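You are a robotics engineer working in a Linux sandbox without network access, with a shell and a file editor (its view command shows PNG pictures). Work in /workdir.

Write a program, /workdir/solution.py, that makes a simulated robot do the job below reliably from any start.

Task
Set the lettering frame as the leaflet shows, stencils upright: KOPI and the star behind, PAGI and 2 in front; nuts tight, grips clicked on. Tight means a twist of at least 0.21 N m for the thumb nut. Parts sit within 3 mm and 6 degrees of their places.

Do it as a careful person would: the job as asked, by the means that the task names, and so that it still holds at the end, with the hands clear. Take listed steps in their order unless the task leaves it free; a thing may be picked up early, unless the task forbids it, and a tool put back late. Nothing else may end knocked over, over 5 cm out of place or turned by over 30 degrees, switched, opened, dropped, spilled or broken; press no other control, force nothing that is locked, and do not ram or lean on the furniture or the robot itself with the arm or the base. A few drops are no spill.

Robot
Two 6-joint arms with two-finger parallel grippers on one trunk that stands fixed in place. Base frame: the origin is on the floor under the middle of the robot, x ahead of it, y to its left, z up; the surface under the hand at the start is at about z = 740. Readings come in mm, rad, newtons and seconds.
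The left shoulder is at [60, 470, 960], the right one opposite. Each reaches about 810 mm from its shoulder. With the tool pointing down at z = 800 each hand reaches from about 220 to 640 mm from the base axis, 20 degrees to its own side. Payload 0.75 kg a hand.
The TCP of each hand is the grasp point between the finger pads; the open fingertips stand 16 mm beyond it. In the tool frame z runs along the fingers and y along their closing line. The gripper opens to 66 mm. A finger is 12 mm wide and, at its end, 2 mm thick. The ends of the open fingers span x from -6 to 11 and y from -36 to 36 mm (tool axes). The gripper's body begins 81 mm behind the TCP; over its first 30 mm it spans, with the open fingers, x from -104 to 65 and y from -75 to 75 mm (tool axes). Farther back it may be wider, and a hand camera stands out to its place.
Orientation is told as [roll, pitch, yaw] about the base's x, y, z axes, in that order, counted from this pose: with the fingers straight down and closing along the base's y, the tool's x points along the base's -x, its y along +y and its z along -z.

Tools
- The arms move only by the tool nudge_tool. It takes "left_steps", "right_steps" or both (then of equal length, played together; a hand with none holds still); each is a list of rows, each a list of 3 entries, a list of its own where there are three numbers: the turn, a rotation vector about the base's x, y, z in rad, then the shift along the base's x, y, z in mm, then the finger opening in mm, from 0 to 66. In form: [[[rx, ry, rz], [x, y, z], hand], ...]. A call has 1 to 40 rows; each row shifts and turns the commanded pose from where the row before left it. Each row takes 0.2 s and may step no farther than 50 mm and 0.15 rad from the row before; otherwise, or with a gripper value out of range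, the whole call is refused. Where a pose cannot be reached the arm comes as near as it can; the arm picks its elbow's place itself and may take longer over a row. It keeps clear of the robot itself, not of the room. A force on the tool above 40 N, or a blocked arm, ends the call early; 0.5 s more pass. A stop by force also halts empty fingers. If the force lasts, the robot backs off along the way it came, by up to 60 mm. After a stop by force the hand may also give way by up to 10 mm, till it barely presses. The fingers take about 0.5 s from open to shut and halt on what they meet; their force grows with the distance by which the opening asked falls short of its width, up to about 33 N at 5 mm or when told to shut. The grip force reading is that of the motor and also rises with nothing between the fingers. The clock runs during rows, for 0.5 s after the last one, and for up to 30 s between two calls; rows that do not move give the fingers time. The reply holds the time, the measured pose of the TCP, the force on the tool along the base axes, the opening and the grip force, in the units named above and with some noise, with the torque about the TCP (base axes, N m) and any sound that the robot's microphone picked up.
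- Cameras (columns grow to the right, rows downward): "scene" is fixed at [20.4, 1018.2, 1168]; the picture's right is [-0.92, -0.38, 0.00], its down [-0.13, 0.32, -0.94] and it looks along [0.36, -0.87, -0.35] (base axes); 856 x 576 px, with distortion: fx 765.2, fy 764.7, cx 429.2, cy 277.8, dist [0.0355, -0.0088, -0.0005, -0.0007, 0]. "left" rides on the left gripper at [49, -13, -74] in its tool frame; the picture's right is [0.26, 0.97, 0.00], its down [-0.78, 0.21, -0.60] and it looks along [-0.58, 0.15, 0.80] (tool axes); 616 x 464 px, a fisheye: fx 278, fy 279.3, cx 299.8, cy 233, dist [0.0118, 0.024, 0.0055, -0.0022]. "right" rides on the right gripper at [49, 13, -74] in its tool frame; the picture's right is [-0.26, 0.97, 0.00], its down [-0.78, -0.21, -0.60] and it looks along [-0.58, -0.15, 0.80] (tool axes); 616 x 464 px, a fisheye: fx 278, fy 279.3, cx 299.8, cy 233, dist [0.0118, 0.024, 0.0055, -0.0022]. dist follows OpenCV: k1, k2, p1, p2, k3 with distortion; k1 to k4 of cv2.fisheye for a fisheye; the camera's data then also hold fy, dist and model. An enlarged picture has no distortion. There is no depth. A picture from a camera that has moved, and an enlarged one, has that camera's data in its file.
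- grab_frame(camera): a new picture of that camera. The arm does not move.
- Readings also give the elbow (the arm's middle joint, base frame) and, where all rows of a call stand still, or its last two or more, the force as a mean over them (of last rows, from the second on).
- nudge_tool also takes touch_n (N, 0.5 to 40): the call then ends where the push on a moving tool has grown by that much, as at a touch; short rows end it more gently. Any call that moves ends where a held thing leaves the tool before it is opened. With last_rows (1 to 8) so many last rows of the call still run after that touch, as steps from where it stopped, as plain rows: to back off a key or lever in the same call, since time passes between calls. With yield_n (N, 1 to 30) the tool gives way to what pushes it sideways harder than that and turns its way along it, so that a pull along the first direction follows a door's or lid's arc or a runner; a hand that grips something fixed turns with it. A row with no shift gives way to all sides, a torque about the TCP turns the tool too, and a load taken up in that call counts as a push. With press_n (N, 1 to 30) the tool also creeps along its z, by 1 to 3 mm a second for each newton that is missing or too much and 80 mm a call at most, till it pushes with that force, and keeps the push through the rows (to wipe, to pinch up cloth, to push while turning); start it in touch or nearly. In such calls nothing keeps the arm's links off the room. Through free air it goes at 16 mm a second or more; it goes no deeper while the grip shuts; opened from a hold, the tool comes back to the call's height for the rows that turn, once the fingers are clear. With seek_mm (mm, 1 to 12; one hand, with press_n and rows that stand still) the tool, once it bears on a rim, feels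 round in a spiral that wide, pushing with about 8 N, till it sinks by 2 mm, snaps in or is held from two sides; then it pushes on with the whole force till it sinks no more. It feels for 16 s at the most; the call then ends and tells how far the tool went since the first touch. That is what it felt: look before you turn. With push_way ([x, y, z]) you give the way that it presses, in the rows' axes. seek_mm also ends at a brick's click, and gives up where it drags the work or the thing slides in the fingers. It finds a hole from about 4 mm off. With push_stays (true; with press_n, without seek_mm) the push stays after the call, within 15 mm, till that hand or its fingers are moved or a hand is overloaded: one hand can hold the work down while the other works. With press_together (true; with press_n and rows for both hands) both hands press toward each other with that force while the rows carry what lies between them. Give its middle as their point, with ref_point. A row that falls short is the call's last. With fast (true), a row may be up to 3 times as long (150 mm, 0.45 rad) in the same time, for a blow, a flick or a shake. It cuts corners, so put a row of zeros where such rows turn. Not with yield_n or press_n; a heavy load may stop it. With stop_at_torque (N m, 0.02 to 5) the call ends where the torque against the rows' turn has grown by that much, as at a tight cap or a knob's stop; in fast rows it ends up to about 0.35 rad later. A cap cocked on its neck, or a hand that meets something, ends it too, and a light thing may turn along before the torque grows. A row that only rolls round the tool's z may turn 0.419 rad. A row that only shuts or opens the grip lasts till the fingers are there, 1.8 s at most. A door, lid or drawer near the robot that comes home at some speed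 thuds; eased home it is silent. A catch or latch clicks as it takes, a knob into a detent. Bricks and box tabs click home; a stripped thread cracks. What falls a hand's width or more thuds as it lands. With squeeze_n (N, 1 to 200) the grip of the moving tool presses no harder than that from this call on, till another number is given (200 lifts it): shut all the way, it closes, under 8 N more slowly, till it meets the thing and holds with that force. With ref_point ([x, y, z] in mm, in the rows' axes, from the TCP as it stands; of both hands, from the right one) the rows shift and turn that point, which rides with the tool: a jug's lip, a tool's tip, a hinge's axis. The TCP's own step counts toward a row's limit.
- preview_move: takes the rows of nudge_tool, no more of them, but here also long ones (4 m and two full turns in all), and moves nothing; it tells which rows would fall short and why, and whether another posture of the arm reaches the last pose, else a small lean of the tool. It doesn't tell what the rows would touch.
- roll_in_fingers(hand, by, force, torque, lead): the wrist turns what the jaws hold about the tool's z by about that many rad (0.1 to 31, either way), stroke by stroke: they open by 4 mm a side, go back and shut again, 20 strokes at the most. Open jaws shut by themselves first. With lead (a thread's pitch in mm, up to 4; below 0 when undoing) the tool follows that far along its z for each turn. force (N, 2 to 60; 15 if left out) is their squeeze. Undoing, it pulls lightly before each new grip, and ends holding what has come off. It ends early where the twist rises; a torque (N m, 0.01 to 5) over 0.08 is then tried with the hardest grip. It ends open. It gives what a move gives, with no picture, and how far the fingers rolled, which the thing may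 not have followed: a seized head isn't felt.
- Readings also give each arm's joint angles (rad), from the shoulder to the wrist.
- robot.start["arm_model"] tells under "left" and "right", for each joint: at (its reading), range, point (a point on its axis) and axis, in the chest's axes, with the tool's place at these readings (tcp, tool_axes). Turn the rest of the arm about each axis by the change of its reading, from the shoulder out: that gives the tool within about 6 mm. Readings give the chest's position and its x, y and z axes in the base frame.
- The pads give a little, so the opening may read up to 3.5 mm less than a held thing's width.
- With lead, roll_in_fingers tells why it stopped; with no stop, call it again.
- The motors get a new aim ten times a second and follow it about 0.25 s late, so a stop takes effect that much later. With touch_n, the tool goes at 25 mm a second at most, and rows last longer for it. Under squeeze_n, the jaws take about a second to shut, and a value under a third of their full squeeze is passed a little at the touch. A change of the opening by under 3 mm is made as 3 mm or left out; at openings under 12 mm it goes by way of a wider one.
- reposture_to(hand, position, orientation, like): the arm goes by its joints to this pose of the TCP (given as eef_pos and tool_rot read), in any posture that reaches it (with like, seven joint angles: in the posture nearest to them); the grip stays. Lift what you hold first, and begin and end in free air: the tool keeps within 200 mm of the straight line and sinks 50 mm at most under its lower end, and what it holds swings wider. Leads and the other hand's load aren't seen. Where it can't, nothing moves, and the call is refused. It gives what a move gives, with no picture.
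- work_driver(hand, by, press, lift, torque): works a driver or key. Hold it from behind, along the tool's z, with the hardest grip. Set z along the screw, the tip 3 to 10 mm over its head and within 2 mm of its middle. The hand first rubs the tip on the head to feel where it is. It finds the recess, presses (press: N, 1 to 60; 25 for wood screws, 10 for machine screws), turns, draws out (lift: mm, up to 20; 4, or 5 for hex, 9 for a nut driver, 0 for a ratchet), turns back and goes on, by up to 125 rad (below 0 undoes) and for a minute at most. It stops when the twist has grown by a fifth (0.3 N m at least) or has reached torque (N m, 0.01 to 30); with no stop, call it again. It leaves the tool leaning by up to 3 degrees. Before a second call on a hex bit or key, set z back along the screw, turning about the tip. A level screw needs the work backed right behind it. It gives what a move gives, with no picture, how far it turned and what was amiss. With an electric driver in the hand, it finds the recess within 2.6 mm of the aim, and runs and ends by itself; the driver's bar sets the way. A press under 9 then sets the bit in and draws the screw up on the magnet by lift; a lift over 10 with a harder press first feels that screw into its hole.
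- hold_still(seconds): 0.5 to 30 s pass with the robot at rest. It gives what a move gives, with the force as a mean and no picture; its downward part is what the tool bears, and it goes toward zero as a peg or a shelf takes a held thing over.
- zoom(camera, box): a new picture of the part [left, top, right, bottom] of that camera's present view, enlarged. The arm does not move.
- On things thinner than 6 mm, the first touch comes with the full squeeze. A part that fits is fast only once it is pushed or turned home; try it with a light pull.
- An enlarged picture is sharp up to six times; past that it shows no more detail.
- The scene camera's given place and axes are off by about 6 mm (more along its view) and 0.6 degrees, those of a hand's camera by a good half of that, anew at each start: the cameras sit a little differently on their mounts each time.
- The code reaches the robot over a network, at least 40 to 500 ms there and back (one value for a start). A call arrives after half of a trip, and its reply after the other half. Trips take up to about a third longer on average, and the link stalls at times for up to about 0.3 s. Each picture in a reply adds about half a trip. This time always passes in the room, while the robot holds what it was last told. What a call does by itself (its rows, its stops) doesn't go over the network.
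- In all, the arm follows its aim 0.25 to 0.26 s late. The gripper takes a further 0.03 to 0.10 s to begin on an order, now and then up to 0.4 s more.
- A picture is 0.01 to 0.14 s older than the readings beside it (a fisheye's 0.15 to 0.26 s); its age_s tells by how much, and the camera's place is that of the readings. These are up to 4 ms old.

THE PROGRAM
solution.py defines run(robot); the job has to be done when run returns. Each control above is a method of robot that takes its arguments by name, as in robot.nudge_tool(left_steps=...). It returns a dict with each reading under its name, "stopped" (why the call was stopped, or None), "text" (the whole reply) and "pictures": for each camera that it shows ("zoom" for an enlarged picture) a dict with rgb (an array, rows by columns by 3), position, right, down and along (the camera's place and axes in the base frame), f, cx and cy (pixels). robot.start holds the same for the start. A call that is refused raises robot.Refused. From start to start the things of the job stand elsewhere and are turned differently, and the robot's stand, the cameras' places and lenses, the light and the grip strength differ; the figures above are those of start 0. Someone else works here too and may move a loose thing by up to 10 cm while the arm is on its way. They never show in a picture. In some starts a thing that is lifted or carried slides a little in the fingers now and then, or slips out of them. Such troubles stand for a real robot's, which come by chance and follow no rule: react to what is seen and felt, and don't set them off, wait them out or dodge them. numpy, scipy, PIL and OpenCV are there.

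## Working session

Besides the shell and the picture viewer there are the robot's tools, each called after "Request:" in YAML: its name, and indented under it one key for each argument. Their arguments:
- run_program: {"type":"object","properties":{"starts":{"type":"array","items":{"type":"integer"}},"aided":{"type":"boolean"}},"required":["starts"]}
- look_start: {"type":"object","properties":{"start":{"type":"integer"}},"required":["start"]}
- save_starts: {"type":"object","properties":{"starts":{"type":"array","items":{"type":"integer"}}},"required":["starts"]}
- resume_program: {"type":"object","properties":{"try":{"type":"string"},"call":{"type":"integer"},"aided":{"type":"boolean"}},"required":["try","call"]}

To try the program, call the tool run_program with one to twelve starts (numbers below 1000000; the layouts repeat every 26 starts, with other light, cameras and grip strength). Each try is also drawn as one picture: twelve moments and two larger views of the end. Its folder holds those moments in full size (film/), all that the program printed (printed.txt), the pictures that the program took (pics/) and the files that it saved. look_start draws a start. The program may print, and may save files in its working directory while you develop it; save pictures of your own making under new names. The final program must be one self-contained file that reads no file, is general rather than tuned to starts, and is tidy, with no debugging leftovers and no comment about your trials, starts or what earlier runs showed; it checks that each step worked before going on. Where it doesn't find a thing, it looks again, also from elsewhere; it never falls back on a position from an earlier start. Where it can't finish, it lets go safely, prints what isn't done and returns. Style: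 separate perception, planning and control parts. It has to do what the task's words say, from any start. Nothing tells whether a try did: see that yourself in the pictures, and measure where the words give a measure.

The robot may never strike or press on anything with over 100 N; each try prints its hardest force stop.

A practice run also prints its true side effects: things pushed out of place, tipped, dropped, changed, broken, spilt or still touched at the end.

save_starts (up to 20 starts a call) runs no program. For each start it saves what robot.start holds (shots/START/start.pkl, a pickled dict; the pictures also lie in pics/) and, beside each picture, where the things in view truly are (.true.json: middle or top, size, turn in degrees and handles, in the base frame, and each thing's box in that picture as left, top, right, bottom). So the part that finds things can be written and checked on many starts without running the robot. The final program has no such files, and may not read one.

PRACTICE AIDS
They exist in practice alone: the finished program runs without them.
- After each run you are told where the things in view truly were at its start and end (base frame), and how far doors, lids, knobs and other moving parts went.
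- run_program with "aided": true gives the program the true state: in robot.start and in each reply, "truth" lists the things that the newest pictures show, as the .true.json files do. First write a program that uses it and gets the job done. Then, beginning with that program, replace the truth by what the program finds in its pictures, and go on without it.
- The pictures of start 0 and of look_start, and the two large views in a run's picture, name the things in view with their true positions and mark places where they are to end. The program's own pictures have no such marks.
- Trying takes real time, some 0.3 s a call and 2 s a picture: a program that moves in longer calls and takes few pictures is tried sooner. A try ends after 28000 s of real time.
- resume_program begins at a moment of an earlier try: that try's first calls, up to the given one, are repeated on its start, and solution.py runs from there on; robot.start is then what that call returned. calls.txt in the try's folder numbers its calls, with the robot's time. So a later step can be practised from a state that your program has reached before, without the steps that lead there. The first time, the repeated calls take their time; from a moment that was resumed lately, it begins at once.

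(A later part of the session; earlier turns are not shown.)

```bash
cd /workdir && cat src/a_geometry.py src/b_models.py
```

```text
"""Sets the lettering frame: ten stencils, the clamp plate, four thumb nuts, two lifting grips.

The file has five parts: geometry, part models, perception, planning, control and, last, the job.
Lengths are in mm, angles in rad; poses are 4 x 4 matrices in the robot's base frame.
"""
import contextlib
import copy
import functools
import itertools

import cv2
import numpy as np
from scipy import ndimage
from scipy.linalg import block_diag
from scipy.optimize import linear_sum_assignment
from scipy.spatial import ConvexHull
from scipy.spatial.transform import Rotation

# =====================================================================================
# Geometry
# =====================================================================================

X, Y, Z = np.eye(3)
DEG = np.pi / 180


def unit(v):
    v = np.asarray(v, float)
    return v / (np.linalg.norm(v, axis=-1, keepdims=True) + 1e-12)


def norm(v):
    return float(np.linalg.norm(v))


def wrap(angle, period=2 * np.pi):
    return (angle + period / 2) % period - period / 2


def turn(vector):
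    """Rotation matrix of a rotation vector."""
    return cv2.Rodrigues(np.asarray(vector, float).copy())[0]


def turn_vector(matrix):
    return Rotation.from_matrix(matrix).as_rotvec()


def pose(position=(0, 0, 0), rotation=None):
    T = np.eye(4)
    T[:3, 3] = position
    if rotation is not None:
        T[:3, :3] = rotation
    return T


def flat_pose(x, y, z, yaw=0.0):
    return pose((x, y, z), turn(Z * yaw))


def inverse(T):
    return pose(-T[:3, :3].T @ T[:3, 3], T[:3, :3].T)


def apply(T, points):
    return np.asarray(points, float) @ T[:3, :3].T + T[:3, 3]


def moved(T, step):
    """T shifted by step[:3] and turned about its own origin by step[3:], both along base axes."""
    step = np.asarray(step, float)
    return pose(T[:3, 3] + step[:3], turn(step[3:]) @ T[:3, :3] if len(step) > 3 else T[:3, :3])


def gap(A, B):
    """The step that takes pose B to pose A."""
    return np.r_[A[:3, 3] - B[:3, 3], turn_vector(A[:3, :3] @ B[:3, :3].T)]


def swung(T, centre, vector):
    """T turned about a point."""
    R = turn(vector)
    return pose(centre + R @ (T[:3, 3] - centre), R @ T[:3, :3])


def yaw_of(T):
    return float(np.arctan2(T[1, 0] - T[0, 1], T[0, 0] + T[1, 1]))


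def tilt_of(T):
    return float(np.arccos(np.clip(T[2, 2], -1, 1)))


def heading(angle):
    return np.array([np.cos(angle), np.sin(angle), 0.0])


def spread(shift, angle):
    """Information matrix of a pose whose shift and turn have these standard deviations."""
    return np.diag(1 / np.r_[np.ones(3) * shift, np.ones(3) * angle] ** 2)


class Solid:
    """A convex polyhedron with one paint on top and another on its steep faces."""

    def __init__(self, points, paint, side=None):
        hull = ConvexHull(np.asarray(points, float))
        _, first, face_of = np.unique(np.round(hull.equations, 4) + 0.0, axis=0,
                                      return_index=True, return_inverse=True)
        face_of = face_of.ravel()
        self.planes = hull.equations[first]
        self.corners = hull.points[hull.vertices]
        self.paints = np.where(self.planes[:, 2] > 0.5, paint, paint if side is None else side)
        self.edges = []
        for i, (triangle, neighbours) in enumerate(zip(hull.simplices, hull.neighbors)):
            for k, j in enumerate(neighbours):
                if i < j and face_of[i] != face_of[j]:
                    a, b = hull.points[np.delete(triangle, k)]
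                    self.edges.append((a, b, face_of[i], face_of[j]))


class Shape:
    """Convex solids in one frame, with points strewn along their edges."""

    def __init__(self, solids, spacing=3.0):
        self.solids = solids
        self.corners = np.vstack([s.corners for s in solids])
        self.middle = (self.corners.min(0) + self.corners.max(0)) / 2
        self.radius = np.linalg.norm(self.corners - self.middle, axis=1).max()
        rows = []
        for s in solids:
            for a, b, f, g in s.edges:
                length = norm(b - a)
                if length < 1.9:
                    continue
                count = max(1, int(round(length / (spacing if length < 320 else 3 * spacing))))
                for t in (np.arange(count) + 0.5) / count:
                    rows.append(np.r_[a + t * (b - a), (b - a) / length, s.planes[f, :3],
                                      s.planes[g, :3], s.paints[f], s.paints[g]])
        rows = np.array(rows)
        self.points, self.tangents = rows[:, 0:3], rows[:, 3:6]
        self.normals = rows[:, 6:12].reshape(-1, 2, 3)
        self.paints = rows[:, 12:].astype(int)

    def cast(self, origin, rays):
        """Distance and paint of the first face that each ray meets (shape axes)."""
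        depth, paint = np.full(len(rays), np.inf), np.zeros(len(rays), int)
        for s in self.solids:
            middle = (s.corners.min(0) + s.corners.max(0)) / 2 - origin
            radius2 = ((s.corners - origin - middle) ** 2).sum(1).max()
            near = np.flatnonzero(middle @ middle - np.maximum(rays @ middle, 0) ** 2 <= radius2)
            if not len(near):
                continue
            slope = rays[near] @ s.planes[:, :3].T
            slope[slope == 0] = 1e-9
            t = -(s.planes[:, :3] @ origin + s.planes[:, 3]) / slope
            entry = np.where(slope < 0, t, -np.inf)
            face = entry.argmax(1)
            first = entry[np.arange(len(near)), face]
            hit = (first < np.where(slope > 0, t, np.inf).min(1)) & (first > 0) & (first < depth[near])
            depth[near[hit]], paint[near[hit]] = first[hit], s.paints[face[hit]]
        return depth, paint


def box(xs, ys, zs, paint, side=None, bevel=0.0):
    """A cuboid; the bevel takes off its upper edges."""
    (x0, x1), (y0, y1), (z0, z1) = sorted(xs), sorted(ys), sorted(zs)
    bx, by = np.ones(2) * bevel
    points = list(itertools.product((x0, x1), (y0, y1), (z0, z1 - max(bx, by))))
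    points += list(itertools.product((x0 + bx, x1 - bx), (y0 + by, y1 - by), (z1,)))
    return Solid(np.unique(points, axis=0), paint, side)


def lathe(profile, paint, side=None, centre=(0, 0), facets=16):
    """A faceted solid of revolution about z; the profile lists (radius to the corners, height)."""
    angles = (np.arange(facets) + 0.5) * 2 * np.pi / facets
    return Solid([(centre[0] + r * np.cos(a), centre[1] + r * np.sin(a), z)
                  for r, z in profile for a in angles], paint, side)


class Body:
    """A shape at a pose."""

    def __init__(self, shape, T, name=""):
        self.shape, self.T, self.name = shape, T, name

    @property
    def at(self):
        return self.T[:3, 3]


def cast(bodies, origin, rays):
    """Distance, paint and body index of what each ray meets first."""
    depth = np.full(len(rays), np.inf)
    paint, owner = np.zeros(len(rays), int), np.full(len(rays), -1)
    for index, body in enumerate(bodies):
        middle = apply(body.T, body.shape.middle) - origin
        near = np.flatnonzero(middle @ middle - np.maximum(rays @ middle, 0) ** 2 <= body.shape.radius ** 2)
        if len(near):
            d, p = body.shape.cast(apply(inverse(body.T), origin), rays[near] @ body.T[:3, :3])
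            closer = d < depth[near]
            chosen = near[closer]
            depth[chosen], paint[chosen], owner[chosen] = d[closer], p[closer], index
    return depth, paint, owner


# =====================================================================================
# Part models
# =====================================================================================

UNKNOWN, BOARD, TABLE, METAL, GREY, GREY_SIDE, BLUE, WOOD, RED, BLACK, FINGER, BORE = range(12)
# How each paint looks under white light: log brightness, log red / blue, log red / green.
LOOKS = np.array([[np.nan] * 3, [4.75, 0.34, 0.12], [4.45, -0.05, -0.12], [4.95, 0, 0], [5.2, 0.05, 0.01],
                  [4.75, 0.05, 0.01], [3.75, -0.88, -0.42], [4.55, 0.55, 0.3], [4.3, 1.15, 1.05],
                  [3.85, -0.02, -0.01], [3.65, 0, 0], [3.1, -0.02, -0.01]])

TABLE_Z, BOARD_Z = 740.0, 752.0
FRAME_TOP, LEDGE, EAR_TOP = 13.0, 6.0, 10.5           # above the board
STUD_X, STUD_Y, STUD_TOP = 66.0, 132.0, 44.5
PIN_Y, PIN_TOP = 172.0, 22.5
ROW_X, PITCH = 39.0, 44.45
PLATE_Z = 27.0                                        # the plate's middle when it lies on the stencils
NUT_START, NUT_Z = 47.3, 40.0                         # a nut's middle at the thread's start, and on the plate
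LEAD, FLAT = 1.25, np.pi / 4                          # the thread's pitch; the turn from one flat of a nut to the next
KNOB_Z = EAR_TOP + 20
BOARD_X, BOARD_Y = (-195.0, 135.0), (-450.0, 450.0)   # in the frame's axes
TABLE_EDGE = -235.0


def frame_shape():
    """Origin under the frame's middle; x points from the FRONT label to the back row."""
    solids = []
    for s in (1, -1):
        solids += [box((-90, 90), (s * 109.5, s * 150), (0, FRAME_TOP), METAL, UNKNOWN, 2),
                   box((s * 65.5, s * 90), (-113, 113), (0, FRAME_TOP), METAL, UNKNOWN, 2),
                   box((-20, 20), (s * 149, s * 190), (0, EAR_TOP), METAL, UNKNOWN, 0.6),
                   box((s * 60, s * 66), (-110, 110), (0, LEDGE), METAL, UNKNOWN),
                   lathe([(4, EAR_TOP), (4, PIN_TOP - 3), (2, PIN_TOP)], UNKNOWN, centre=(0, s * PIN_Y), facets=8)]
        solids += [lathe([(4.2, FRAME_TOP), (4.2, STUD_TOP)], UNKNOWN, centre=(t * STUD_X, s * STUD_Y), facets=8)
                   for t in (1, -1)]
        solids += [box((-66, 66), (s * y - 1.5, s * y + 1.5), (0, FRAME_TOP), METAL, UNKNOWN, (0, 1.4))
                   for y in (PITCH / 2, PITCH * 1.5)]
    solids += [box((-12.5, 12.5), (-113, 113), (0, FRAME_TOP), METAL, UNKNOWN, 2),
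               box((-18, 18), (-110, 110), (0, LEDGE), METAL, UNKNOWN),
               box((-85, -71), (-45, 45), (FRAME_TOP, FRAME_TOP + 0.2), RED)]
    return Shape(solids, 5.0)


def bench_shape():
    """The board and the table under it, in the frame's axes."""
    return Shape([box(BOARD_X, BOARD_Y, (TABLE_Z - BOARD_Z, 0), BOARD),
                  box((TABLE_EDGE, 330), (-800, 700), (-40, TABLE_Z - BOARD_Z), TABLE, UNKNOWN)], 4.0)


def stencil_shape():
    """Origin at the middle; x points to the top of the letter."""
    solids = [box((-22, 22), (-16, 16), (-8, -4.7), BLUE)]
    for s in (1, -1):
        solids += [box((s * 21.5, s * 26), (-20, 20), (-6, 8), GREY, GREY_SIDE),
                   box((-26, 26), (s * 15.5, s * 20), (-6, 8), GREY, GREY_SIDE)]
    return Shape(solids, 4.0)


def plate_shape():
    """Origin at the middle; the axes are the frame's when the plate is on."""
    solids = [box((-16.5, 16.5), (-107, 107), (-4.3, 5), WOOD)]
    for s in (1, -1):
        solids += [box((-90, 90), (s * 106, s * 150), (-4.3, 5), WOOD),
                   box((s * 61.5, s * 90), (-107, 107), (-4.3, 5), WOOD)]
        solids += [lathe([(5.7, 4), (5.7, 5.1)], BORE, centre=(t * STUD_X, s * STUD_Y), facets=8) for t in (1, -1)]
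    return Shape(solids, 5.0)


def nut_shape():
    """Origin at the middle, hub down; flats face x and y."""
    return Shape([lathe([(14.85, -2.6), (14.85, 8)], BLACK, facets=8), lathe([(9, -8), (9, -2)], BLACK),
                  lathe([(4.7, -8.1), (4.7, 8.1)], BORE, facets=12)], 2.0)


def knob_shape():
    """A lifting grip: origin at the middle, socket down."""
    return Shape([lathe([(11, -20), (11, -7.5)], RED),
                  lathe([(11, -8), (14, 4), (14, 15), (10, 20)], RED)], 3.0)


SIGNS = "KOPI*AG2R7"
# The stencils' floors from above, in cells of 1.5 mm, in the order of SIGNS.
SIGN_PICTURES = """
................... ................... ................... ................... ...................
..+++++....+++++... ................... ..+++++++++++...... ........+++........ ...................
.######+..######+.. ....+++++++++++.... .+############+.... .......+###+....... ...................
.######+..######... ...#############... .###############+.. .......+###+....... ...................
.######+.+######... ..###############.. .################.. .......#####....... .........+.........
.######+.######+... .+#######+#######+. .+######++#######+. .......#####....... ........+#+........
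.######+.######.... .+######...######+. .#######...######+. .......#####....... ........+#+........
.######++#####+.... .+######...######+. .#######...#######. .......#####....... ........###........
.######+######+.... .+######...######+. .#######...#######. .......#####....... .......+###+.......
.#############..... .+######...######+. .#######...######+. .......#####....... .......#####.......
.############+..... .#######...#######. .#######+++######+. .......#####....... ++###############++
.############+..... .#######...#######. .################+. .......#####....... .+###############+.
.#############..... .#######...#######. .###############+.. .......#####....... ...+###########+...
.#############..... .#######...#######. .##############+... .......#####....... ....+#########+....
.#############+.... .#######...#######. .########+++++..... .......#####....... .....+#######+.....
.######++######.... .+######...######+. .#######........... .......#####....... .....+#######+.....
.######+.######.... .+######...######+. .#######........... .......#####....... .....#########.....
.######+.######+... .+######...######+. .#######........... .......#####....... ....+####+####+....
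.######+.+######... .+######...######+. .+######........... .......#####....... ....+##+...+##+....
.######+..######... .+#######+#######+. .+######........... .......#####....... ....++.......++....
.+#####+..+#####+.. ..###############.. .+######........... .......#####....... ....+.........+....
.++++++...+#####+.. ...#############... .+++++++........... .......+###+....... ...................
.+++++++...#####+.. ....+++++++++++.... ..++++++........... .......+###+....... ...................
................... ................... ................... ........+++........ ...................
................... ................... ................... ................... ...................

................... ................... ................... ................... ...................
.....+++++++++..... ......+++++........ .......++++........ ..+++++++++++...... ..+++++++++++++++..
....###########.... ...++#########+.... ....+#########+.... .+#############+... ..###############+.
....###########.... ..+#############... ...#############... .###############+.. ..###############+.
....###########.... ..##############+.. ..+##############.. .################+. ..###############+.
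....###########.... .+######+++######.. ..#######+#######+. .#######+++######+. ..++++++++#######+.
...+#####+#####+... .#######...######+. .+######...######+. .#######...######+. ..........#######..
...+#####+#####+... .#######...######+. .+######...######+. .#######...######+. .........#######+..
...+#####.#####+... .#######...+#####+. .+######...######+. .#######...######+. ........+#######...
...######.######... .#######........... .+######...######+. .#######+++######+. ........#######+...
...######.######... .#######..+++++++.. .....++...+######.. .###############+.. .......+######+....
...######.######... .#######.########+. .........+######+.. .##############+... .......#######.....
...#####+.+#####... .#######.########+. .........#######... .##############+... ......#######+.....
..+#####+.+#####+.. .#######.+#######+. ........#######.... .#######++#######.. ......#######......
..+#####+.+#####+.. .#######..+######+. ......+#######..... .#######..+######+. .....#######+......
..+#####...#####+.. .#######...######+. .....+#######...... .#######..+######+. .....#######.......
..+######+######+.. .#######...######+. ....+######+....... .#######..+######+. ....+######+.......
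..###############.. .#######...######+. ...+######+........ .+######..+######+. ....#######........
..###############.. .+######...######+. ..+######+......... .+######..+######+. ...+#######........
..###############.. .+######++#######+. ..#######++++###+.. .+######..+######+. ...+######+........
..#####+...+#####.. ..++++++++#######+. ..###############+. .+######..+#####++. ...+++###+.........
..+++++.....+++++.. ...+++++++##+++#++. ..+++++++++######+. ..++++++..+####+++. ....++++++.........
..+++++.....+++++.. ....+++####+...#++. ..+++++++++++###+.. ..++++++..+####++.. ...+++++++.........
................... ................... ................... ................... ...................
................... ................... ................... ................... ..#................
"""
GLYPHS = dict(zip(SIGNS, (np.array([[".+#".index(mark) / 2 for mark in line.split()[k]] for line in block.splitlines()])
                          for block in SIGN_PICTURES.strip().split("\n\n") for k in range(5))))

# Cross-sections of a finger: z, then its corners in x and y. The pad lies in the plane y = 0.
FINGER_LAYERS = [(16, [(-1.6, 0.1), (8.4, 0.1), (8.1, 2), (-1.6, 2)]),
                 (-20, [(-14.4, 3.5), (13, 2), (15.5, 17.5), (-19, 17)]),
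                 (-40, [(-30, 2), (25, 2), (25, 25), (-30, 25)]),
                 (-78, [(-28, 3), (20, 3), (20, 27), (-28, 27)])]


def finger_shape(s, layers):
    """The finger on the tool's side s of y."""
    rings = [[(x, s * y, z) for x, y in corners] for z, corners in layers]
    return Shape([Solid(a + b, FINGER) for a, b in zip(rings, rings[1:])], 1.5)


FRAME, BENCH, STENCIL, PLATE, NUT, KNOB = (frame_shape(), bench_shape(), stencil_shape(), plate_shape(),
                                           nut_shape(), knob_shape())
STUD = Shape([lathe([(4.1, PLATE_Z + 7), (4.1, STUD_TOP - 1.1), (3, STUD_TOP)], METAL, facets=12)], 1.0)
PIN = Shape([lathe([(4.1, EAR_TOP + 1), (4.1, PIN_TOP - 3), (2, PIN_TOP)], METAL, facets=12)], 1.0)
FLAT_FRAME = Shape([solid for solid in FRAME.solids if solid.corners[:, 2].max() < PIN_TOP], 200)
STENCIL_WALLS = Shape(STENCIL.solids[1:])
FINGERTIPS = {s: finger_shape(s, FINGER_LAYERS[:2]) for s in (1, -1)}
FINGER_ROOTS = {s: finger_shape(s, FINGER_LAYERS[1:]) for s in (1, -1)}
PALM = Shape([box((-45, 30), (-80, 80), (-110, -72), FINGER)], 20.0)


def hand_bodies(tool, opening):
    """What a hand's camera sees of the hand; the two fingertips come first."""
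    return [Body(shapes[s], tool @ pose((0, s * opening / 2, 0)))
            for shapes in (FINGERTIPS, FINGER_ROOTS) for s in (1, -1)] + [Body(PALM, tool)]


# The rest of the hand, in the tool's axes: rail and motor, camera, and the bracket opposite it.
HAND_BLOCKS = [box((-30, 30), (-75, 75), (-115, -78), FINGER), box((-36, 36), (-45, 45), (-230, -110), FINGER),
               box((25, 65), (-36, 36), (-125, -81), FINGER), box((-104, -25), (-30, 30), (-140, -90), FINGER)]
# The slats that the plate lies on at first, in its axes.
SLATS = Shape([box((-90, 90), (s * 105, s * 150), (-13, -4), UNKNOWN) for s in (1, -1)], 200)
# Room that is kept free: the robot's stand, and in the frame's axes the leaflet and the table's right end.
STAND = Shape([box((0, 182), (-620, 620), (770, 836), UNKNOWN)], 200)
SURROUNDS = Shape([Solid([(x, y, z) for y in (-350, 350) for x, z in ((148, -12), (300, 250), (450, 250), (450, -12))],
                         UNKNOWN), box((-150, 200), (-800, -480), (-12, 60), UNKNOWN)], 200)
```

```bash
cd /workdir && cat src/c_track.py src/d_calibration.py src/d_sight.py
```

```text
# =====================================================================================
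# Perception: pictures and model fitting
# =====================================================================================

LOOK_NOISE = np.array([0.45, 0.1, 0.06])


class View:
    """A picture with its camera's lens and pose (axes: right, down, along)."""

    def __init__(self, picture):
        self.rgb = np.ascontiguousarray(picture["rgb"])
        u, _, v = np.linalg.svd(np.array([picture[k] for k in ("right", "down", "along")], float).T)
        self.told = pose(picture["position"], u @ v)
        self.T = self.told.copy()
        self.focal = np.array([picture["f"], picture.get("fy", picture["f"])], float)
        self.centre = np.array([picture["cx"], picture["cy"]], float)
        self.fisheye = picture.get("model") == "fisheye"
        self.k = np.array(picture.get("dist", np.zeros(4)), float)
        self.colour = self.rgb.astype(np.float32)
        red, green, blue = cv2.split(np.log(cv2.GaussianBlur(self.colour, (0, 0), 0.8) + 8))
        self.looks = cv2.merge([(red + green + blue) / 3, red - blue, red - green])
        self.carried, self._blurred = [], (0, self.looks)

    @property
    def at(self):
        return self.T[:3, 3]

    @property
    def hand(self):
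        """The bodies that ride with the camera."""
        return [Body(b.shape, self.T @ b.T, b.name) for b in self.carried]

    def blurred(self, sigma):
        if self._blurred[0] != sigma:
            self._blurred = sigma, cv2.GaussianBlur(self.looks, (0, 0), sigma)
        return self._blurred[1]

    def _bend(self, t2):
        k = self.k
        if self.fisheye:
            return 1 + t2 * (k[0] + t2 * (k[1] + t2 * (k[2] + t2 * k[3])))
        return 1 + t2 * (k[0] + t2 * k[1])

    def project(self, points):
        q = (np.asarray(points, float) - self.at) @ self.T[:3, :3]
        r = np.hypot(q[..., 0], q[..., 1]) + 1e-9
        t = np.arctan2(r, q[..., 2])
        t = np.minimum(t, 1.5) if self.fisheye else np.tan(np.minimum(t, 1.05))
        return q[..., :2] * (t * self._bend(t * t) / r)[..., None] * self.focal + self.centre

    def rays(self, pixels):
        q = (np.asarray(pixels, float) - self.centre) / self.focal
        bent = np.linalg.norm(q, axis=-1) + 1e-9
        t = bent
        for _ in range(6):
            t = bent / self._bend(t * t)
        t = t if self.fisheye else np.arctan(t)
        return np.concatenate([q * (np.sin(t) / bent)[..., None], np.cos(t)[..., None]], -1) @ self.T[:3, :3].T

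    def on_level(self, pixels, z):
        """Where the rays through these pixels meet the level z."""
        rays = self.rays(pixels)
        return self.at + rays * ((z - self.at[2]) / np.minimum(rays[..., 2], -1e-3))[..., None]

    def inside(self, pixels, margin=4):
        height, width = self.rgb.shape[:2]
        ok = ((pixels > margin) & (pixels < (width - 1 - margin, height - 1 - margin))).all(-1)
        if self.fisheye:
            ok &= np.linalg.norm(pixels - (width / 2, height / 2), axis=-1) < 0.49 * width - margin
        return ok

    @staticmethod
    def sample(image, pixels):
        flat = np.asarray(pixels, np.float32).reshape(-1, 2)
        count = len(flat)
        flat = np.resize(flat, (count // 1024 + 1, 1024, 2))
        values = cv2.remap(image, flat, None, cv2.INTER_LINEAR, borderMode=cv2.BORDER_REPLICATE)
        return values.reshape((-1,) + image.shape[2:])[:count].reshape(np.shape(pixels)[:-1] + image.shape[2:])

    def visible(self, points, bodies, slack=1.5):
        """Whether the points are in the picture and nothing of the bodies or the hand hides them."""
        offsets = points - self.at
        depth = cast(list(bodies) + self.hand, self.at, unit(offsets))[0]
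        return self.inside(self.project(points)) & (depth > np.linalg.norm(offsets, axis=1) - slack)


class Outline:
    """Points at which a body's paint should end against another paint in one view."""

    def __init__(self, view, body, scene, limit=500, behind=UNKNOWN, clear=3.0):
        self.view, self.body = view, body
        shape, R = body.shape, body.T[:3, :3]
        points = apply(body.T, shape.points)
        facing = np.einsum("ijk,ik->ij", shape.normals, unit(view.at - points) @ R)
        paint = np.where(facing[:, 0] > facing[:, 1], shape.paints[:, 0], shape.paints[:, 1])
        front = facing > 0
        crease = front.all(1) & (shape.paints.max(1) == GREY_SIDE) & (shape.paints.min(1) == GREY)
        keep = np.flatnonzero(((front[:, 0] != front[:, 1]) & (paint != UNKNOWN) | crease)
                              & view.inside(view.project(points)))
        if len(keep) > 3 * limit:
            keep = keep[np.linspace(0, len(keep) - 1, 3 * limit).astype(int)]
        points, paint, crease = points[keep], np.where(crease, GREY, paint)[keep], crease[keep]
        tangents = shape.tangents[keep] @ R.T
        outward = np.where(crease[:, None], shape.normals[keep].sum(1) * (1, 1, 0), shape.normals[keep].sum(1)) @ R.T
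        pixels = view.project(points)
        along = view.project(points + tangents * 0.2) - pixels
        normals = unit(along)[:, ::-1] * (1, -1)
        sign = np.sign(((view.project(points + outward * 0.2) - pixels) * normals).sum(1))
        normals *= sign[:, None]
        bodies = [body] + [b for b in list(scene) + view.hand if b is not body]
        probes = pixels + normals * np.array([-0.7, 1.2, clear])[:, None, None]
        depth, found, owner = (a.reshape(3, -1) for a in cast(bodies, view.at, view.rays(probes.reshape(-1, 2))))
        distance = np.linalg.norm(points - view.at, axis=1)
        found = np.where(owner < 0, behind, found)
        good = (owner[0] == 0) & (depth[0] > distance - 2.5) & (found[1] == found[2]) & (found[1] != paint)
        good &= (depth[1] > distance - 3) & (owner[1] == owner[2]) & (np.linalg.norm(along, axis=1) > 0.02)
        good &= ~((owner[1] == 0) & (found[1] == GREY))
        step = (LOOKS[found[1]] - LOOKS[paint]) / LOOK_NOISE
        size = np.linalg.norm(step, axis=1)
        good &= np.nan_to_num(size) > 0.8
        good = np.flatnonzero(good)
        if len(good) > limit:
            good = good[np.linspace(0, len(good) - 1, limit).astype(int)]
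        self.local = shape.points[keep][good]
        self.normals = normals[good]
        self.weights = (step[good] / size[good, None] / LOOK_NOISE).astype(np.float32)
        self.contrast = size[good]
        self.targets, self.found = pixels[good], np.zeros(len(good), bool)

    def __len__(self):
        return len(self.local)

    def pixels(self):
        return self.view.project(apply(self.body.T, self.local))

    def _profiles(self, image, pixels, offsets):
        across = self.normals[:, None, :] * offsets[None, :, None]
        along = self.normals[:, None, ::-1] * (1.3, -1.3)
        return sum(self.view.sample(image, pixels[:, None] + across + k * along) for k in (-1, 0, 1)) / 3

    def search(self, reach):
        """Finds the expected step of colour within so many pixels across each point."""
        if not len(self):
            return
        pixels, rows = self.pixels(), np.arange(len(self))
        offsets = np.arange(-reach - 1.5, reach + 1.6, 0.5)
        values = np.einsum("ijk,ik->ij", self._profiles(self.view.looks, pixels, offsets), self.weights)
        steps = (values[:, 6:] - values[:, :-6]) / self.contrast[:, None]
        offsets = offsets[3:-3]
        sharp = values[:, 4:-2] - values[:, 2:-4]
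        peak = np.zeros(steps.shape, bool)
        peak[:, 1:-1] = (sharp[:, 1:-1] >= sharp[:, :-2]) & (sharp[:, 1:-1] > sharp[:, 2:])
        merit = np.where(peak, np.minimum(steps, 0.8) * (1 - 0.5 * (offsets / reach) ** 2), 0)
        best = merit.argmax(1)
        self.found = (merit[rows, best] > 0) & (steps[rows, best] > 0.2)
        self.targets = pixels + self.normals * offsets[best, None]
        # The edge lies where the colours of its two sides are mixed half and half.
        fine = np.arange(-2.0, 2.1, 0.5)
        colours = self._profiles(self.view.colour, self.targets, fine)
        first, change = colours[:, 0], colours[:, -1] - colours[:, 0]
        share = np.einsum("ijk,ik->ij", colours - first[:, None], change) / ((change ** 2).sum(1)[:, None] + 1e-6)
        area = (np.clip(share, 0, 1).sum(1) - 0.5) * 0.5
        self.targets += self.normals * np.clip(2.0 - area, -1, 1)[:, None]

    def misses(self):
        return ((self.pixels() - self.targets) * self.normals).sum(1)

    def slopes(self):
        """The points and how their misses change as they move."""
        points = apply(self.body.T, self.local)
        shifted = self.view.project(points + 0.1 * np.eye(3)[:, None]) - self.view.project(points)
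        return points, (shifted * self.normals).sum(2).T / 0.1

    def agreement(self, tolerance=1.3):
        """How many of the points have their edge."""
        return int((self.found & (np.abs(self.misses()) < tolerance)).sum()) if len(self) else 0


def fit(pairs, things, expected, information, scene, reaches=(8, 4, 2.5), riders=(), **outline_options):
    """Moves things (views or bodies) till the outlines of the (view, body) pairs lie on the pictures' edges.

    The information matrix holds them to their expected poses; the riders go with the last of the things.
    Returns the outlines and the poses' covariance.
    """
    slot = {id(thing): slice(6 * i, 6 * i + 6) for i, thing in enumerate(things)}
    outlines = []
    for turn_number, reach in enumerate(reaches):
        if turn_number == 0 or reaches[turn_number - 1] > 3:
            outlines = [Outline(view, body, scene, **outline_options) for view, body in pairs]
        for outline in outlines:
            outline.search(reach)
        for scale in np.geomspace(reach * 0.7, max(reach * 0.2, 0.6), 4):
            H = information.copy()
            g = information @ np.concatenate([gap(thing.T, T) for thing, T in zip(things, expected)])
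            for outline in filter(len, outlines):
                miss = outline.misses()
                points, slopes = outline.slopes()
                weight = outline.found / (1 + (miss / scale) ** 2) ** 2 / max(scale, 1.2) ** 2
                J = np.zeros((len(miss), len(g)))
                for thing, sign in ((things[-1] if outline.body in riders else outline.body, 1), (outline.view, -1)):
                    if id(thing) in slot:
                        J[:, slot[id(thing)]] = sign * np.c_[slopes, np.cross(points - thing.at, slopes)]
                H += J.T @ (J * weight[:, None])
                g += J.T @ (miss * weight)
            step = -np.linalg.solve(H, g)
            for thing in things:
                before, thing.T = thing.T, moved(thing.T, step[slot[id(thing)]])
            for rider in riders:
                rider.T = things[-1].T @ inverse(before) @ rider.T
    return outlines, np.linalg.inv(H)


def agreement(outlines, tolerance=1.3):
    """The share of outline points that have their edge, and their number."""
    count = sum(o.agreement(tolerance) for o in outlines)
    return count / max(sum(map(len, outlines)), 1), count


def merit_of(outlines, tolerance=0.9):
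    """From 0 to 1: how closely the outlines lie on the pictures' edges; few points count for less."""
    misses = np.concatenate([np.where(o.found, o.misses(), 99) for o in outlines if len(o)] + [[99] * 6])
    return float(np.exp(-0.5 * (misses / tolerance) ** 2).mean())


def edge_scores(outlines, pixel_sets, blur):
    """For each trial placing of the outlines' points, how much of the expected steps is there."""
    view = outlines[0].view
    looks = view.blurred(blur / 2)
    normals = np.vstack([o.normals for o in outlines]) * blur
    weights = np.vstack([o.weights / o.contrast[:, None] for o in outlines])
    steps = view.sample(looks, pixel_sets + normals) - view.sample(looks, pixel_sets - normals)
    return (np.clip((steps * weights).sum(-1), -0.2, 0.7) * view.inside(pixel_sets)).mean(-1)


def aim_view(view, bodies, scene, angle, rolls=(0,)):
    """Coarse search for a view's orientation within this angle."""
    outlines = [o for o in (Outline(view, b, scene, 300 // len(bodies) + 40) for b in bodies) if len(o)]
    if not outlines:
        return
    points = np.vstack([apply(o.body.T, o.local) for o in outlines]) - view.at
    blur = max(2.5, angle * view.focal[0] / 8)
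    grid = np.arange(-angle, angle + 1e-6, blur / view.focal[0])
    trials = np.array(list(itertools.product(grid, grid, rolls))) @ view.T[:3, :3].T
    pixels = view.project(np.einsum("nj,tjk->tnk", points, Rotation.from_rotvec(trials).as_matrix()) + view.at)
    scores = edge_scores(outlines, pixels, blur) * (1 - 0.1 * (trials ** 2).sum(1) / angle ** 2)
    view.T = moved(view.T, np.r_[0, 0, 0, trials[scores.argmax()]])


# =====================================================================================
# Perception: where the hands truly are
# =====================================================================================

HANDS = ("left", "right")
ARM_SPREAD = np.repeat([2 * DEG, 2 * DEG, 0.7 * DEG, 0.7 * DEG, 6, 0.3 * DEG, 5, 0.6 * DEG], 3)
STANCE, SLIDE, STATES = slice(48, 51), slice(51, 54), 54
VIEW_NOISE = np.linalg.inv(spread(0.3, 0.1 * DEG))
FRAME_NOISE = np.linalg.inv(spread(0.03, 0.01 * DEG))


def carried_over(lever):
    """Turns a step of one point of a rigid body into the step of the point at this lever."""
    return np.block([[np.eye(3), -np.cross(np.eye(3), lever)], [np.zeros((3, 3)), np.eye(3)]])


def both(rotation):
    """A rotation that acts on a step's shift and on its turn."""
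    return np.kron(np.eye(2), rotation)


class Calibration:
    """Estimates the errors in the motors' readings from what the cameras see.

    The bench stays where it was first seen. Each arm has joint offsets (6), joint sag (6), a step of
    its foot (6) and a step of its camera on the mount (6). Then come the robot's stance against the
    bench and the frame's slide on the board (x, y and yaw each).
    """

    def __init__(self, chains, mounts):
        self.chains, self.told_mounts, self.bench = chains, mounts, np.eye(4)
        self.slots = {hand: slice(24 * i, 24 * i + 24) for i, hand in enumerate(HANDS)}
        self.state = np.zeros(STATES)
        self.covariance = np.diag(np.r_[ARM_SPREAD, ARM_SPREAD, 40, 40, 10 * DEG, 0.1, 0.1, 0.03 * DEG] ** 2)
        self.prior, self.sightings = (self.state, self.covariance), []

    def level_step(self, slot):
        x, y, yaw = self.state[slot]
        return moved(swung(np.eye(4), self.bench[:3, 3], Z * yaw), (x, y, 0))

    @property
    def stance(self):
        return self.level_step(STANCE)

    @property
    def frame(self):
        return self.level_step(SLIDE) @ self.bench

    def foot(self, hand):
        x = self.state[self.slots[hand]]
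        return self.stance @ moved(swung(np.eye(4), self.chains[hand].shoulder, x[15:18]), x[12:15])

    def mount(self, hand):
        return moved(self.told_mounts[hand], self.state[self.slots[hand]][18:])

    def joint_errors(self, hand, jacobian):
        x = self.state[self.slots[hand]]
        return x[:6] - x[6:12] * jacobian[2] / 500

    def tool(self, hand, reading):
        """The true pose of a tool whose pose reads like this."""
        chain = self.chains[hand]
        q = chain.solve(reading)
        nominal, jacobian = chain.forward(q)
        return self.foot(hand) @ chain.forward(q + self.joint_errors(hand, jacobian))[0] @ inverse(nominal) @ reading

    def reading(self, hand, tool):
        """How the pose reads when the tool truly is here."""
        to_arm = inverse(self.foot(hand))
        reading = to_arm @ tool
        for _ in range(3):
            reading = moved(reading, gap(to_arm @ tool, to_arm @ self.tool(hand, reading)))
        return reading

    def expect_view(self, hand, reading):
        """The poses of a camera and of the frame, how they move with the state, and their noise."""
        chain, tool = self.chains[hand], self.tool(hand, reading)
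        camera = tool @ self.mount(hand)
        q, foot, stance = chain.solve(reading), self.foot(hand), self.stance
        jacobian = chain.forward(q)[1]
        joints = (carried_over(camera[:3, 3] - tool[:3, 3]) @ both(foot[:3, :3])
                  @ chain.forward(q + self.joint_errors(hand, jacobian))[1])
        slopes = np.zeros((12, STATES))
        slopes[:6, self.slots[hand]] = np.c_[
            joints, -joints * jacobian[2] / 500,
            carried_over(camera[:3, 3] - apply(foot, chain.shoulder)) @ both(stance[:3, :3]), both(tool[:3, :3])]
        slopes[:6, STANCE] = carried_over(camera[:3, 3] - apply(stance, self.bench[:3, 3]))[:, [0, 1, 5]]
        slopes[6:, SLIDE] = np.eye(6)[:, [0, 1, 5]]
        return [camera, self.frame], slopes, block_diag(VIEW_NOISE, FRAME_NOISE)

    def expect_mount(self, hand):
        """The same for a camera's pose on its hand."""
        return [self.mount(hand)], np.eye(STATES)[self.slots[hand]][18:], VIEW_NOISE

    def doubt(self, slopes, noise):
        return slopes @ self.covariance @ slopes.T + noise

    def learn(self, expect, poses, information, remaining):
        """Takes in the poses that a picture gave, fitted with this information and left with this covariance."""
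        expected, _, noise = expect()
        firmness = np.linalg.inv(remaining) - information
        pull = information @ np.concatenate([gap(a, b) for a, b in zip(poses, expected)])
        softening = np.linalg.inv(np.eye(len(pull)) + firmness @ noise)
        self.sightings.append((expect, poses, softening @ firmness, softening @ pull))
        for _ in range(2):
            H = np.linalg.inv(self.prior[1])
            g = H @ (self.prior[0] - self.state)
            for expect, poses, firmness, pull in self.sightings:
                expected, slopes, _ = expect()
                H += slopes.T @ firmness @ slopes
                g += slopes.T @ (pull + firmness @ np.concatenate([gap(a, b) for a, b in zip(poses, expected)]))
            self.covariance = np.linalg.inv(H)
            self.state = self.state + self.covariance @ g

    def loosen_frame(self, shift=1.5, angle=0.4 * DEG):
        """The frame was touched and may have slid by about this much."""
        self.covariance = (self.covariance + self.covariance.T) / 2
        self.covariance[SLIDE, SLIDE] += np.diag([shift, shift, angle]) ** 2
        self.prior, self.sightings = (self.state, self.covariance), []


# =====================================================================================
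# Perception: the hands' cameras
# =====================================================================================

class Scene:
    """What is known of the things on the bench."""

    def __init__(self):
        self.frame, self.bench = Body(FRAME, np.eye(4), "frame"), Body(BENCH, np.eye(4), "bench")
        self.parts, self.kept_free = [], []
        self.fitted = {}      # the parts that are on the frame, with their poses in its axes

    def put_frame(self, T):
        self.frame.T = T
        for part, place in self.fitted.items():
            part.T = T @ place

    @property
    def loose(self):
        return [part for part in self.parts if part not in self.fitted]

    @property
    def fixtures(self):
        return [self.frame, self.bench]

    @property
    def bodies(self):
        return self.fixtures + self.parts

    @contextlib.contextmanager
    def without(self, *parts):
        before, self.parts = self.parts, [part for part in self.parts if part not in parts]
        try:
            yield
        finally:
            self.parts = before + [part for part in self.parts if part not in before]


class Sight:
    """Turns the hands' pictures into views whose poses are known against the bench."""

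    def __init__(self, calibration, scene):
        self.calibration, self.scene, self.calibrated = calibration, scene, set()

    def view(self, picture, hand, opening, load=None, grip=None):
        view = View(picture)
        view.side, view.opening, view.load, view.grip, view.placed = hand, opening, load, grip, False
        view.reading = view.told @ inverse(self.calibration.told_mounts[hand])
        self.predict(view)
        return view

    def predict(self, view):
        """Puts the view and the frame where the calibration expects them; returns the covariance of that."""
        (view.T, frame), slopes, noise = self.calibration.expect_view(view.side, view.reading)
        self.scene.put_frame(frame)
        view.mount = self.calibration.mount(view.side)
        tool = inverse(view.mount)
        view.carried = hand_bodies(tool, view.opening)
        if view.load:
            view.carried.append(Body(view.load.shape, tool @ inverse(view.grip)))
        return self.calibration.doubt(slopes, noise)

    @staticmethod
    def enlarged(picture, view):
        """The view of an enlarged picture that was taken from the same place as this view."""
        close = View(picture)
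        step = inverse(view.told) @ close.told
        close.T, close.mount = view.T @ step, view.mount @ step
        close.carried = [Body(body.shape, inverse(step) @ body.T) for body in view.carried]
        return close

    def find_frame(self, view):
        """Localises a view of a hand that is not yet calibrated; True if the frame was found."""
        for x, y, yaw in flat_guesses([view], FRAME, BOARD_Z + FRAME_TOP, (250, 800), (-400, 600),
                                      np.arange(-30, 31, 5) * DEG, 3):
            seen = flat_pose(x, y, BOARD_Z, yaw)
            if not self.calibrated:
                self.calibration.bench = self.scene.bench.T = seen
            if self.localise(view, self.calibration.frame @ inverse(seen)):
                self.calibrated.add(view.side)
                return True
        return False

    def localise(self, view, hint=np.eye(4), learn=True):
        """Fits a view to the frame and the bench and lets the calibration learn from it; True if it fits."""
        scene = self.scene
        doubt = self.predict(view)
        expected = [view.T, scene.frame.T]
        vague = np.sqrt((np.diag(doubt)[3:6] + (np.diag(doubt)[:3] + np.diag(doubt)[6:9]) / 250 ** 2).max())
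        best, landmarks = None, scene.fixtures + [part for part in scene.fitted if part.shape is PLATE]
        for wide in (False, True) if vague < 0.5 * DEG else (True,):
            view.T = hint @ expected[0]
            scene.put_frame(expected[1])
            information = np.linalg.inv(doubt * (4 if wide and vague < 0.5 * DEG else 1))
            if wide:
                angle = np.clip(2.5 * vague, 2 * DEG, 8 * DEG)
                aim_view(view, landmarks, scene.bodies, angle, np.linspace(-angle, angle, 5) / 2)
            outlines, remaining = fit([(view, body) for body in landmarks], [view, scene.frame], expected, information,
                                      scene.bodies, (8, 5, 5, 4, 2.5) if wide else (4, 2.5), list(scene.fitted))
            share, count = agreement(outlines)
            step = np.r_[gap(view.T, expected[0]), gap(scene.frame.T, expected[1])]
            least_share, least_count = (0.65, 150 if vague > 2 * DEG else 60) if wide else (0.55, 30)
            good = share > least_share and count > least_count and step @ information @ step < 60
            if not best and not wide or good and (not best or count > 1.15 * best[0]): view.share, view.step, view.count, view.chi, view.outlines, view.wide = share, step, count, step @ information @ step, outlines, wide #DEV
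            if not hasattr(view,'share'): view.share, view.step, view.count, view.chi, view.outlines, view.wide = share, step, count, step @ information @ step, outlines, wide #DEV
            if good and (not best or count > 1.15 * best[0]):
                best = count, [view.T, scene.frame.T], information, remaining
            if share > 0.8 or count < 60 * share:
                break
        view.placed = best is not None
        if best and learn:
            self.calibration.learn(functools.partial(self.calibration.expect_view, view.side, view.reading), *best[1:])
        self.predict(view)
        if best:
            view.T = best[1][0]
        return view.placed

    def fit_mount(self, view):
        """Learns the camera's place on the hand from the outline of the empty fingers."""
        expect = functools.partial(self.calibration.expect_mount, view.side)
        probe, hand = copy.copy(view), hand_bodies(np.eye(4), view.opening)
        (probe.T,), slopes, noise = expect()
        probe.carried, doubt = [], self.calibration.doubt(slopes, noise)
        reaches = (22, 14, 8, 4, 2.5) if np.trace(doubt[:3, :3]) > 4 else (5, 3, 2.5)
        information = np.linalg.inv(doubt)
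        outlines, remaining = fit([(probe, tip) for tip in hand[:2]], [probe], [probe.T], information, hand, reaches,
                                  behind=METAL)
        view.mshare=[agreement([outline])[0] for outline in outlines] #DEV
        if min(agreement([outline])[0] for outline in outlines) > 0.7:
            self.calibration.learn(expect, [probe.T], information, remaining)

    def fit_grip(self, view, part, grip):
        """The tool's pose in the axes of the part that it holds, as the view shows it, and the fit's merit."""
        probe, tool = copy.copy(view), view.T @ inverse(view.mount)
        probe.carried = view.carried[:-1]
        held = Body(part.shape, tool @ inverse(grip))
        axes = both(tool[:3, :3])
        information = axes @ spread((2, 0.5, 2), np.array([1.5, 4, 1.5]) * DEG) @ axes.T
        reaches = (12, 8, 4, 2.5) if view.fisheye else (24, 12, 6, 3)
        merit = refit(held, [probe], self.scene, information, reaches, METAL)
        view.held=held #DEV
        return (inverse(held.T) @ tool if merit > 0.45 else grip), merit

    def fit_post(self, view, shape, T):
        """How far a stud or pin truly stands from this pose, or None if the view does not show it."""
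        post = Body(shape, T)
        others = Scene()
        others.frame, others.bench, others.parts = Body(FLAT_FRAME, self.scene.frame.T), self.scene.bench, self.scene.parts
        merit = refit(post, [view], others, spread((2, 2, 0.01), 1e-4), (24, 12, 6, 3))
        say('  post',round(merit,2),gap(post.T,T)[:3]) #DEV
        return gap(post.T, T)[:3] if merit > 0.4 else None
```

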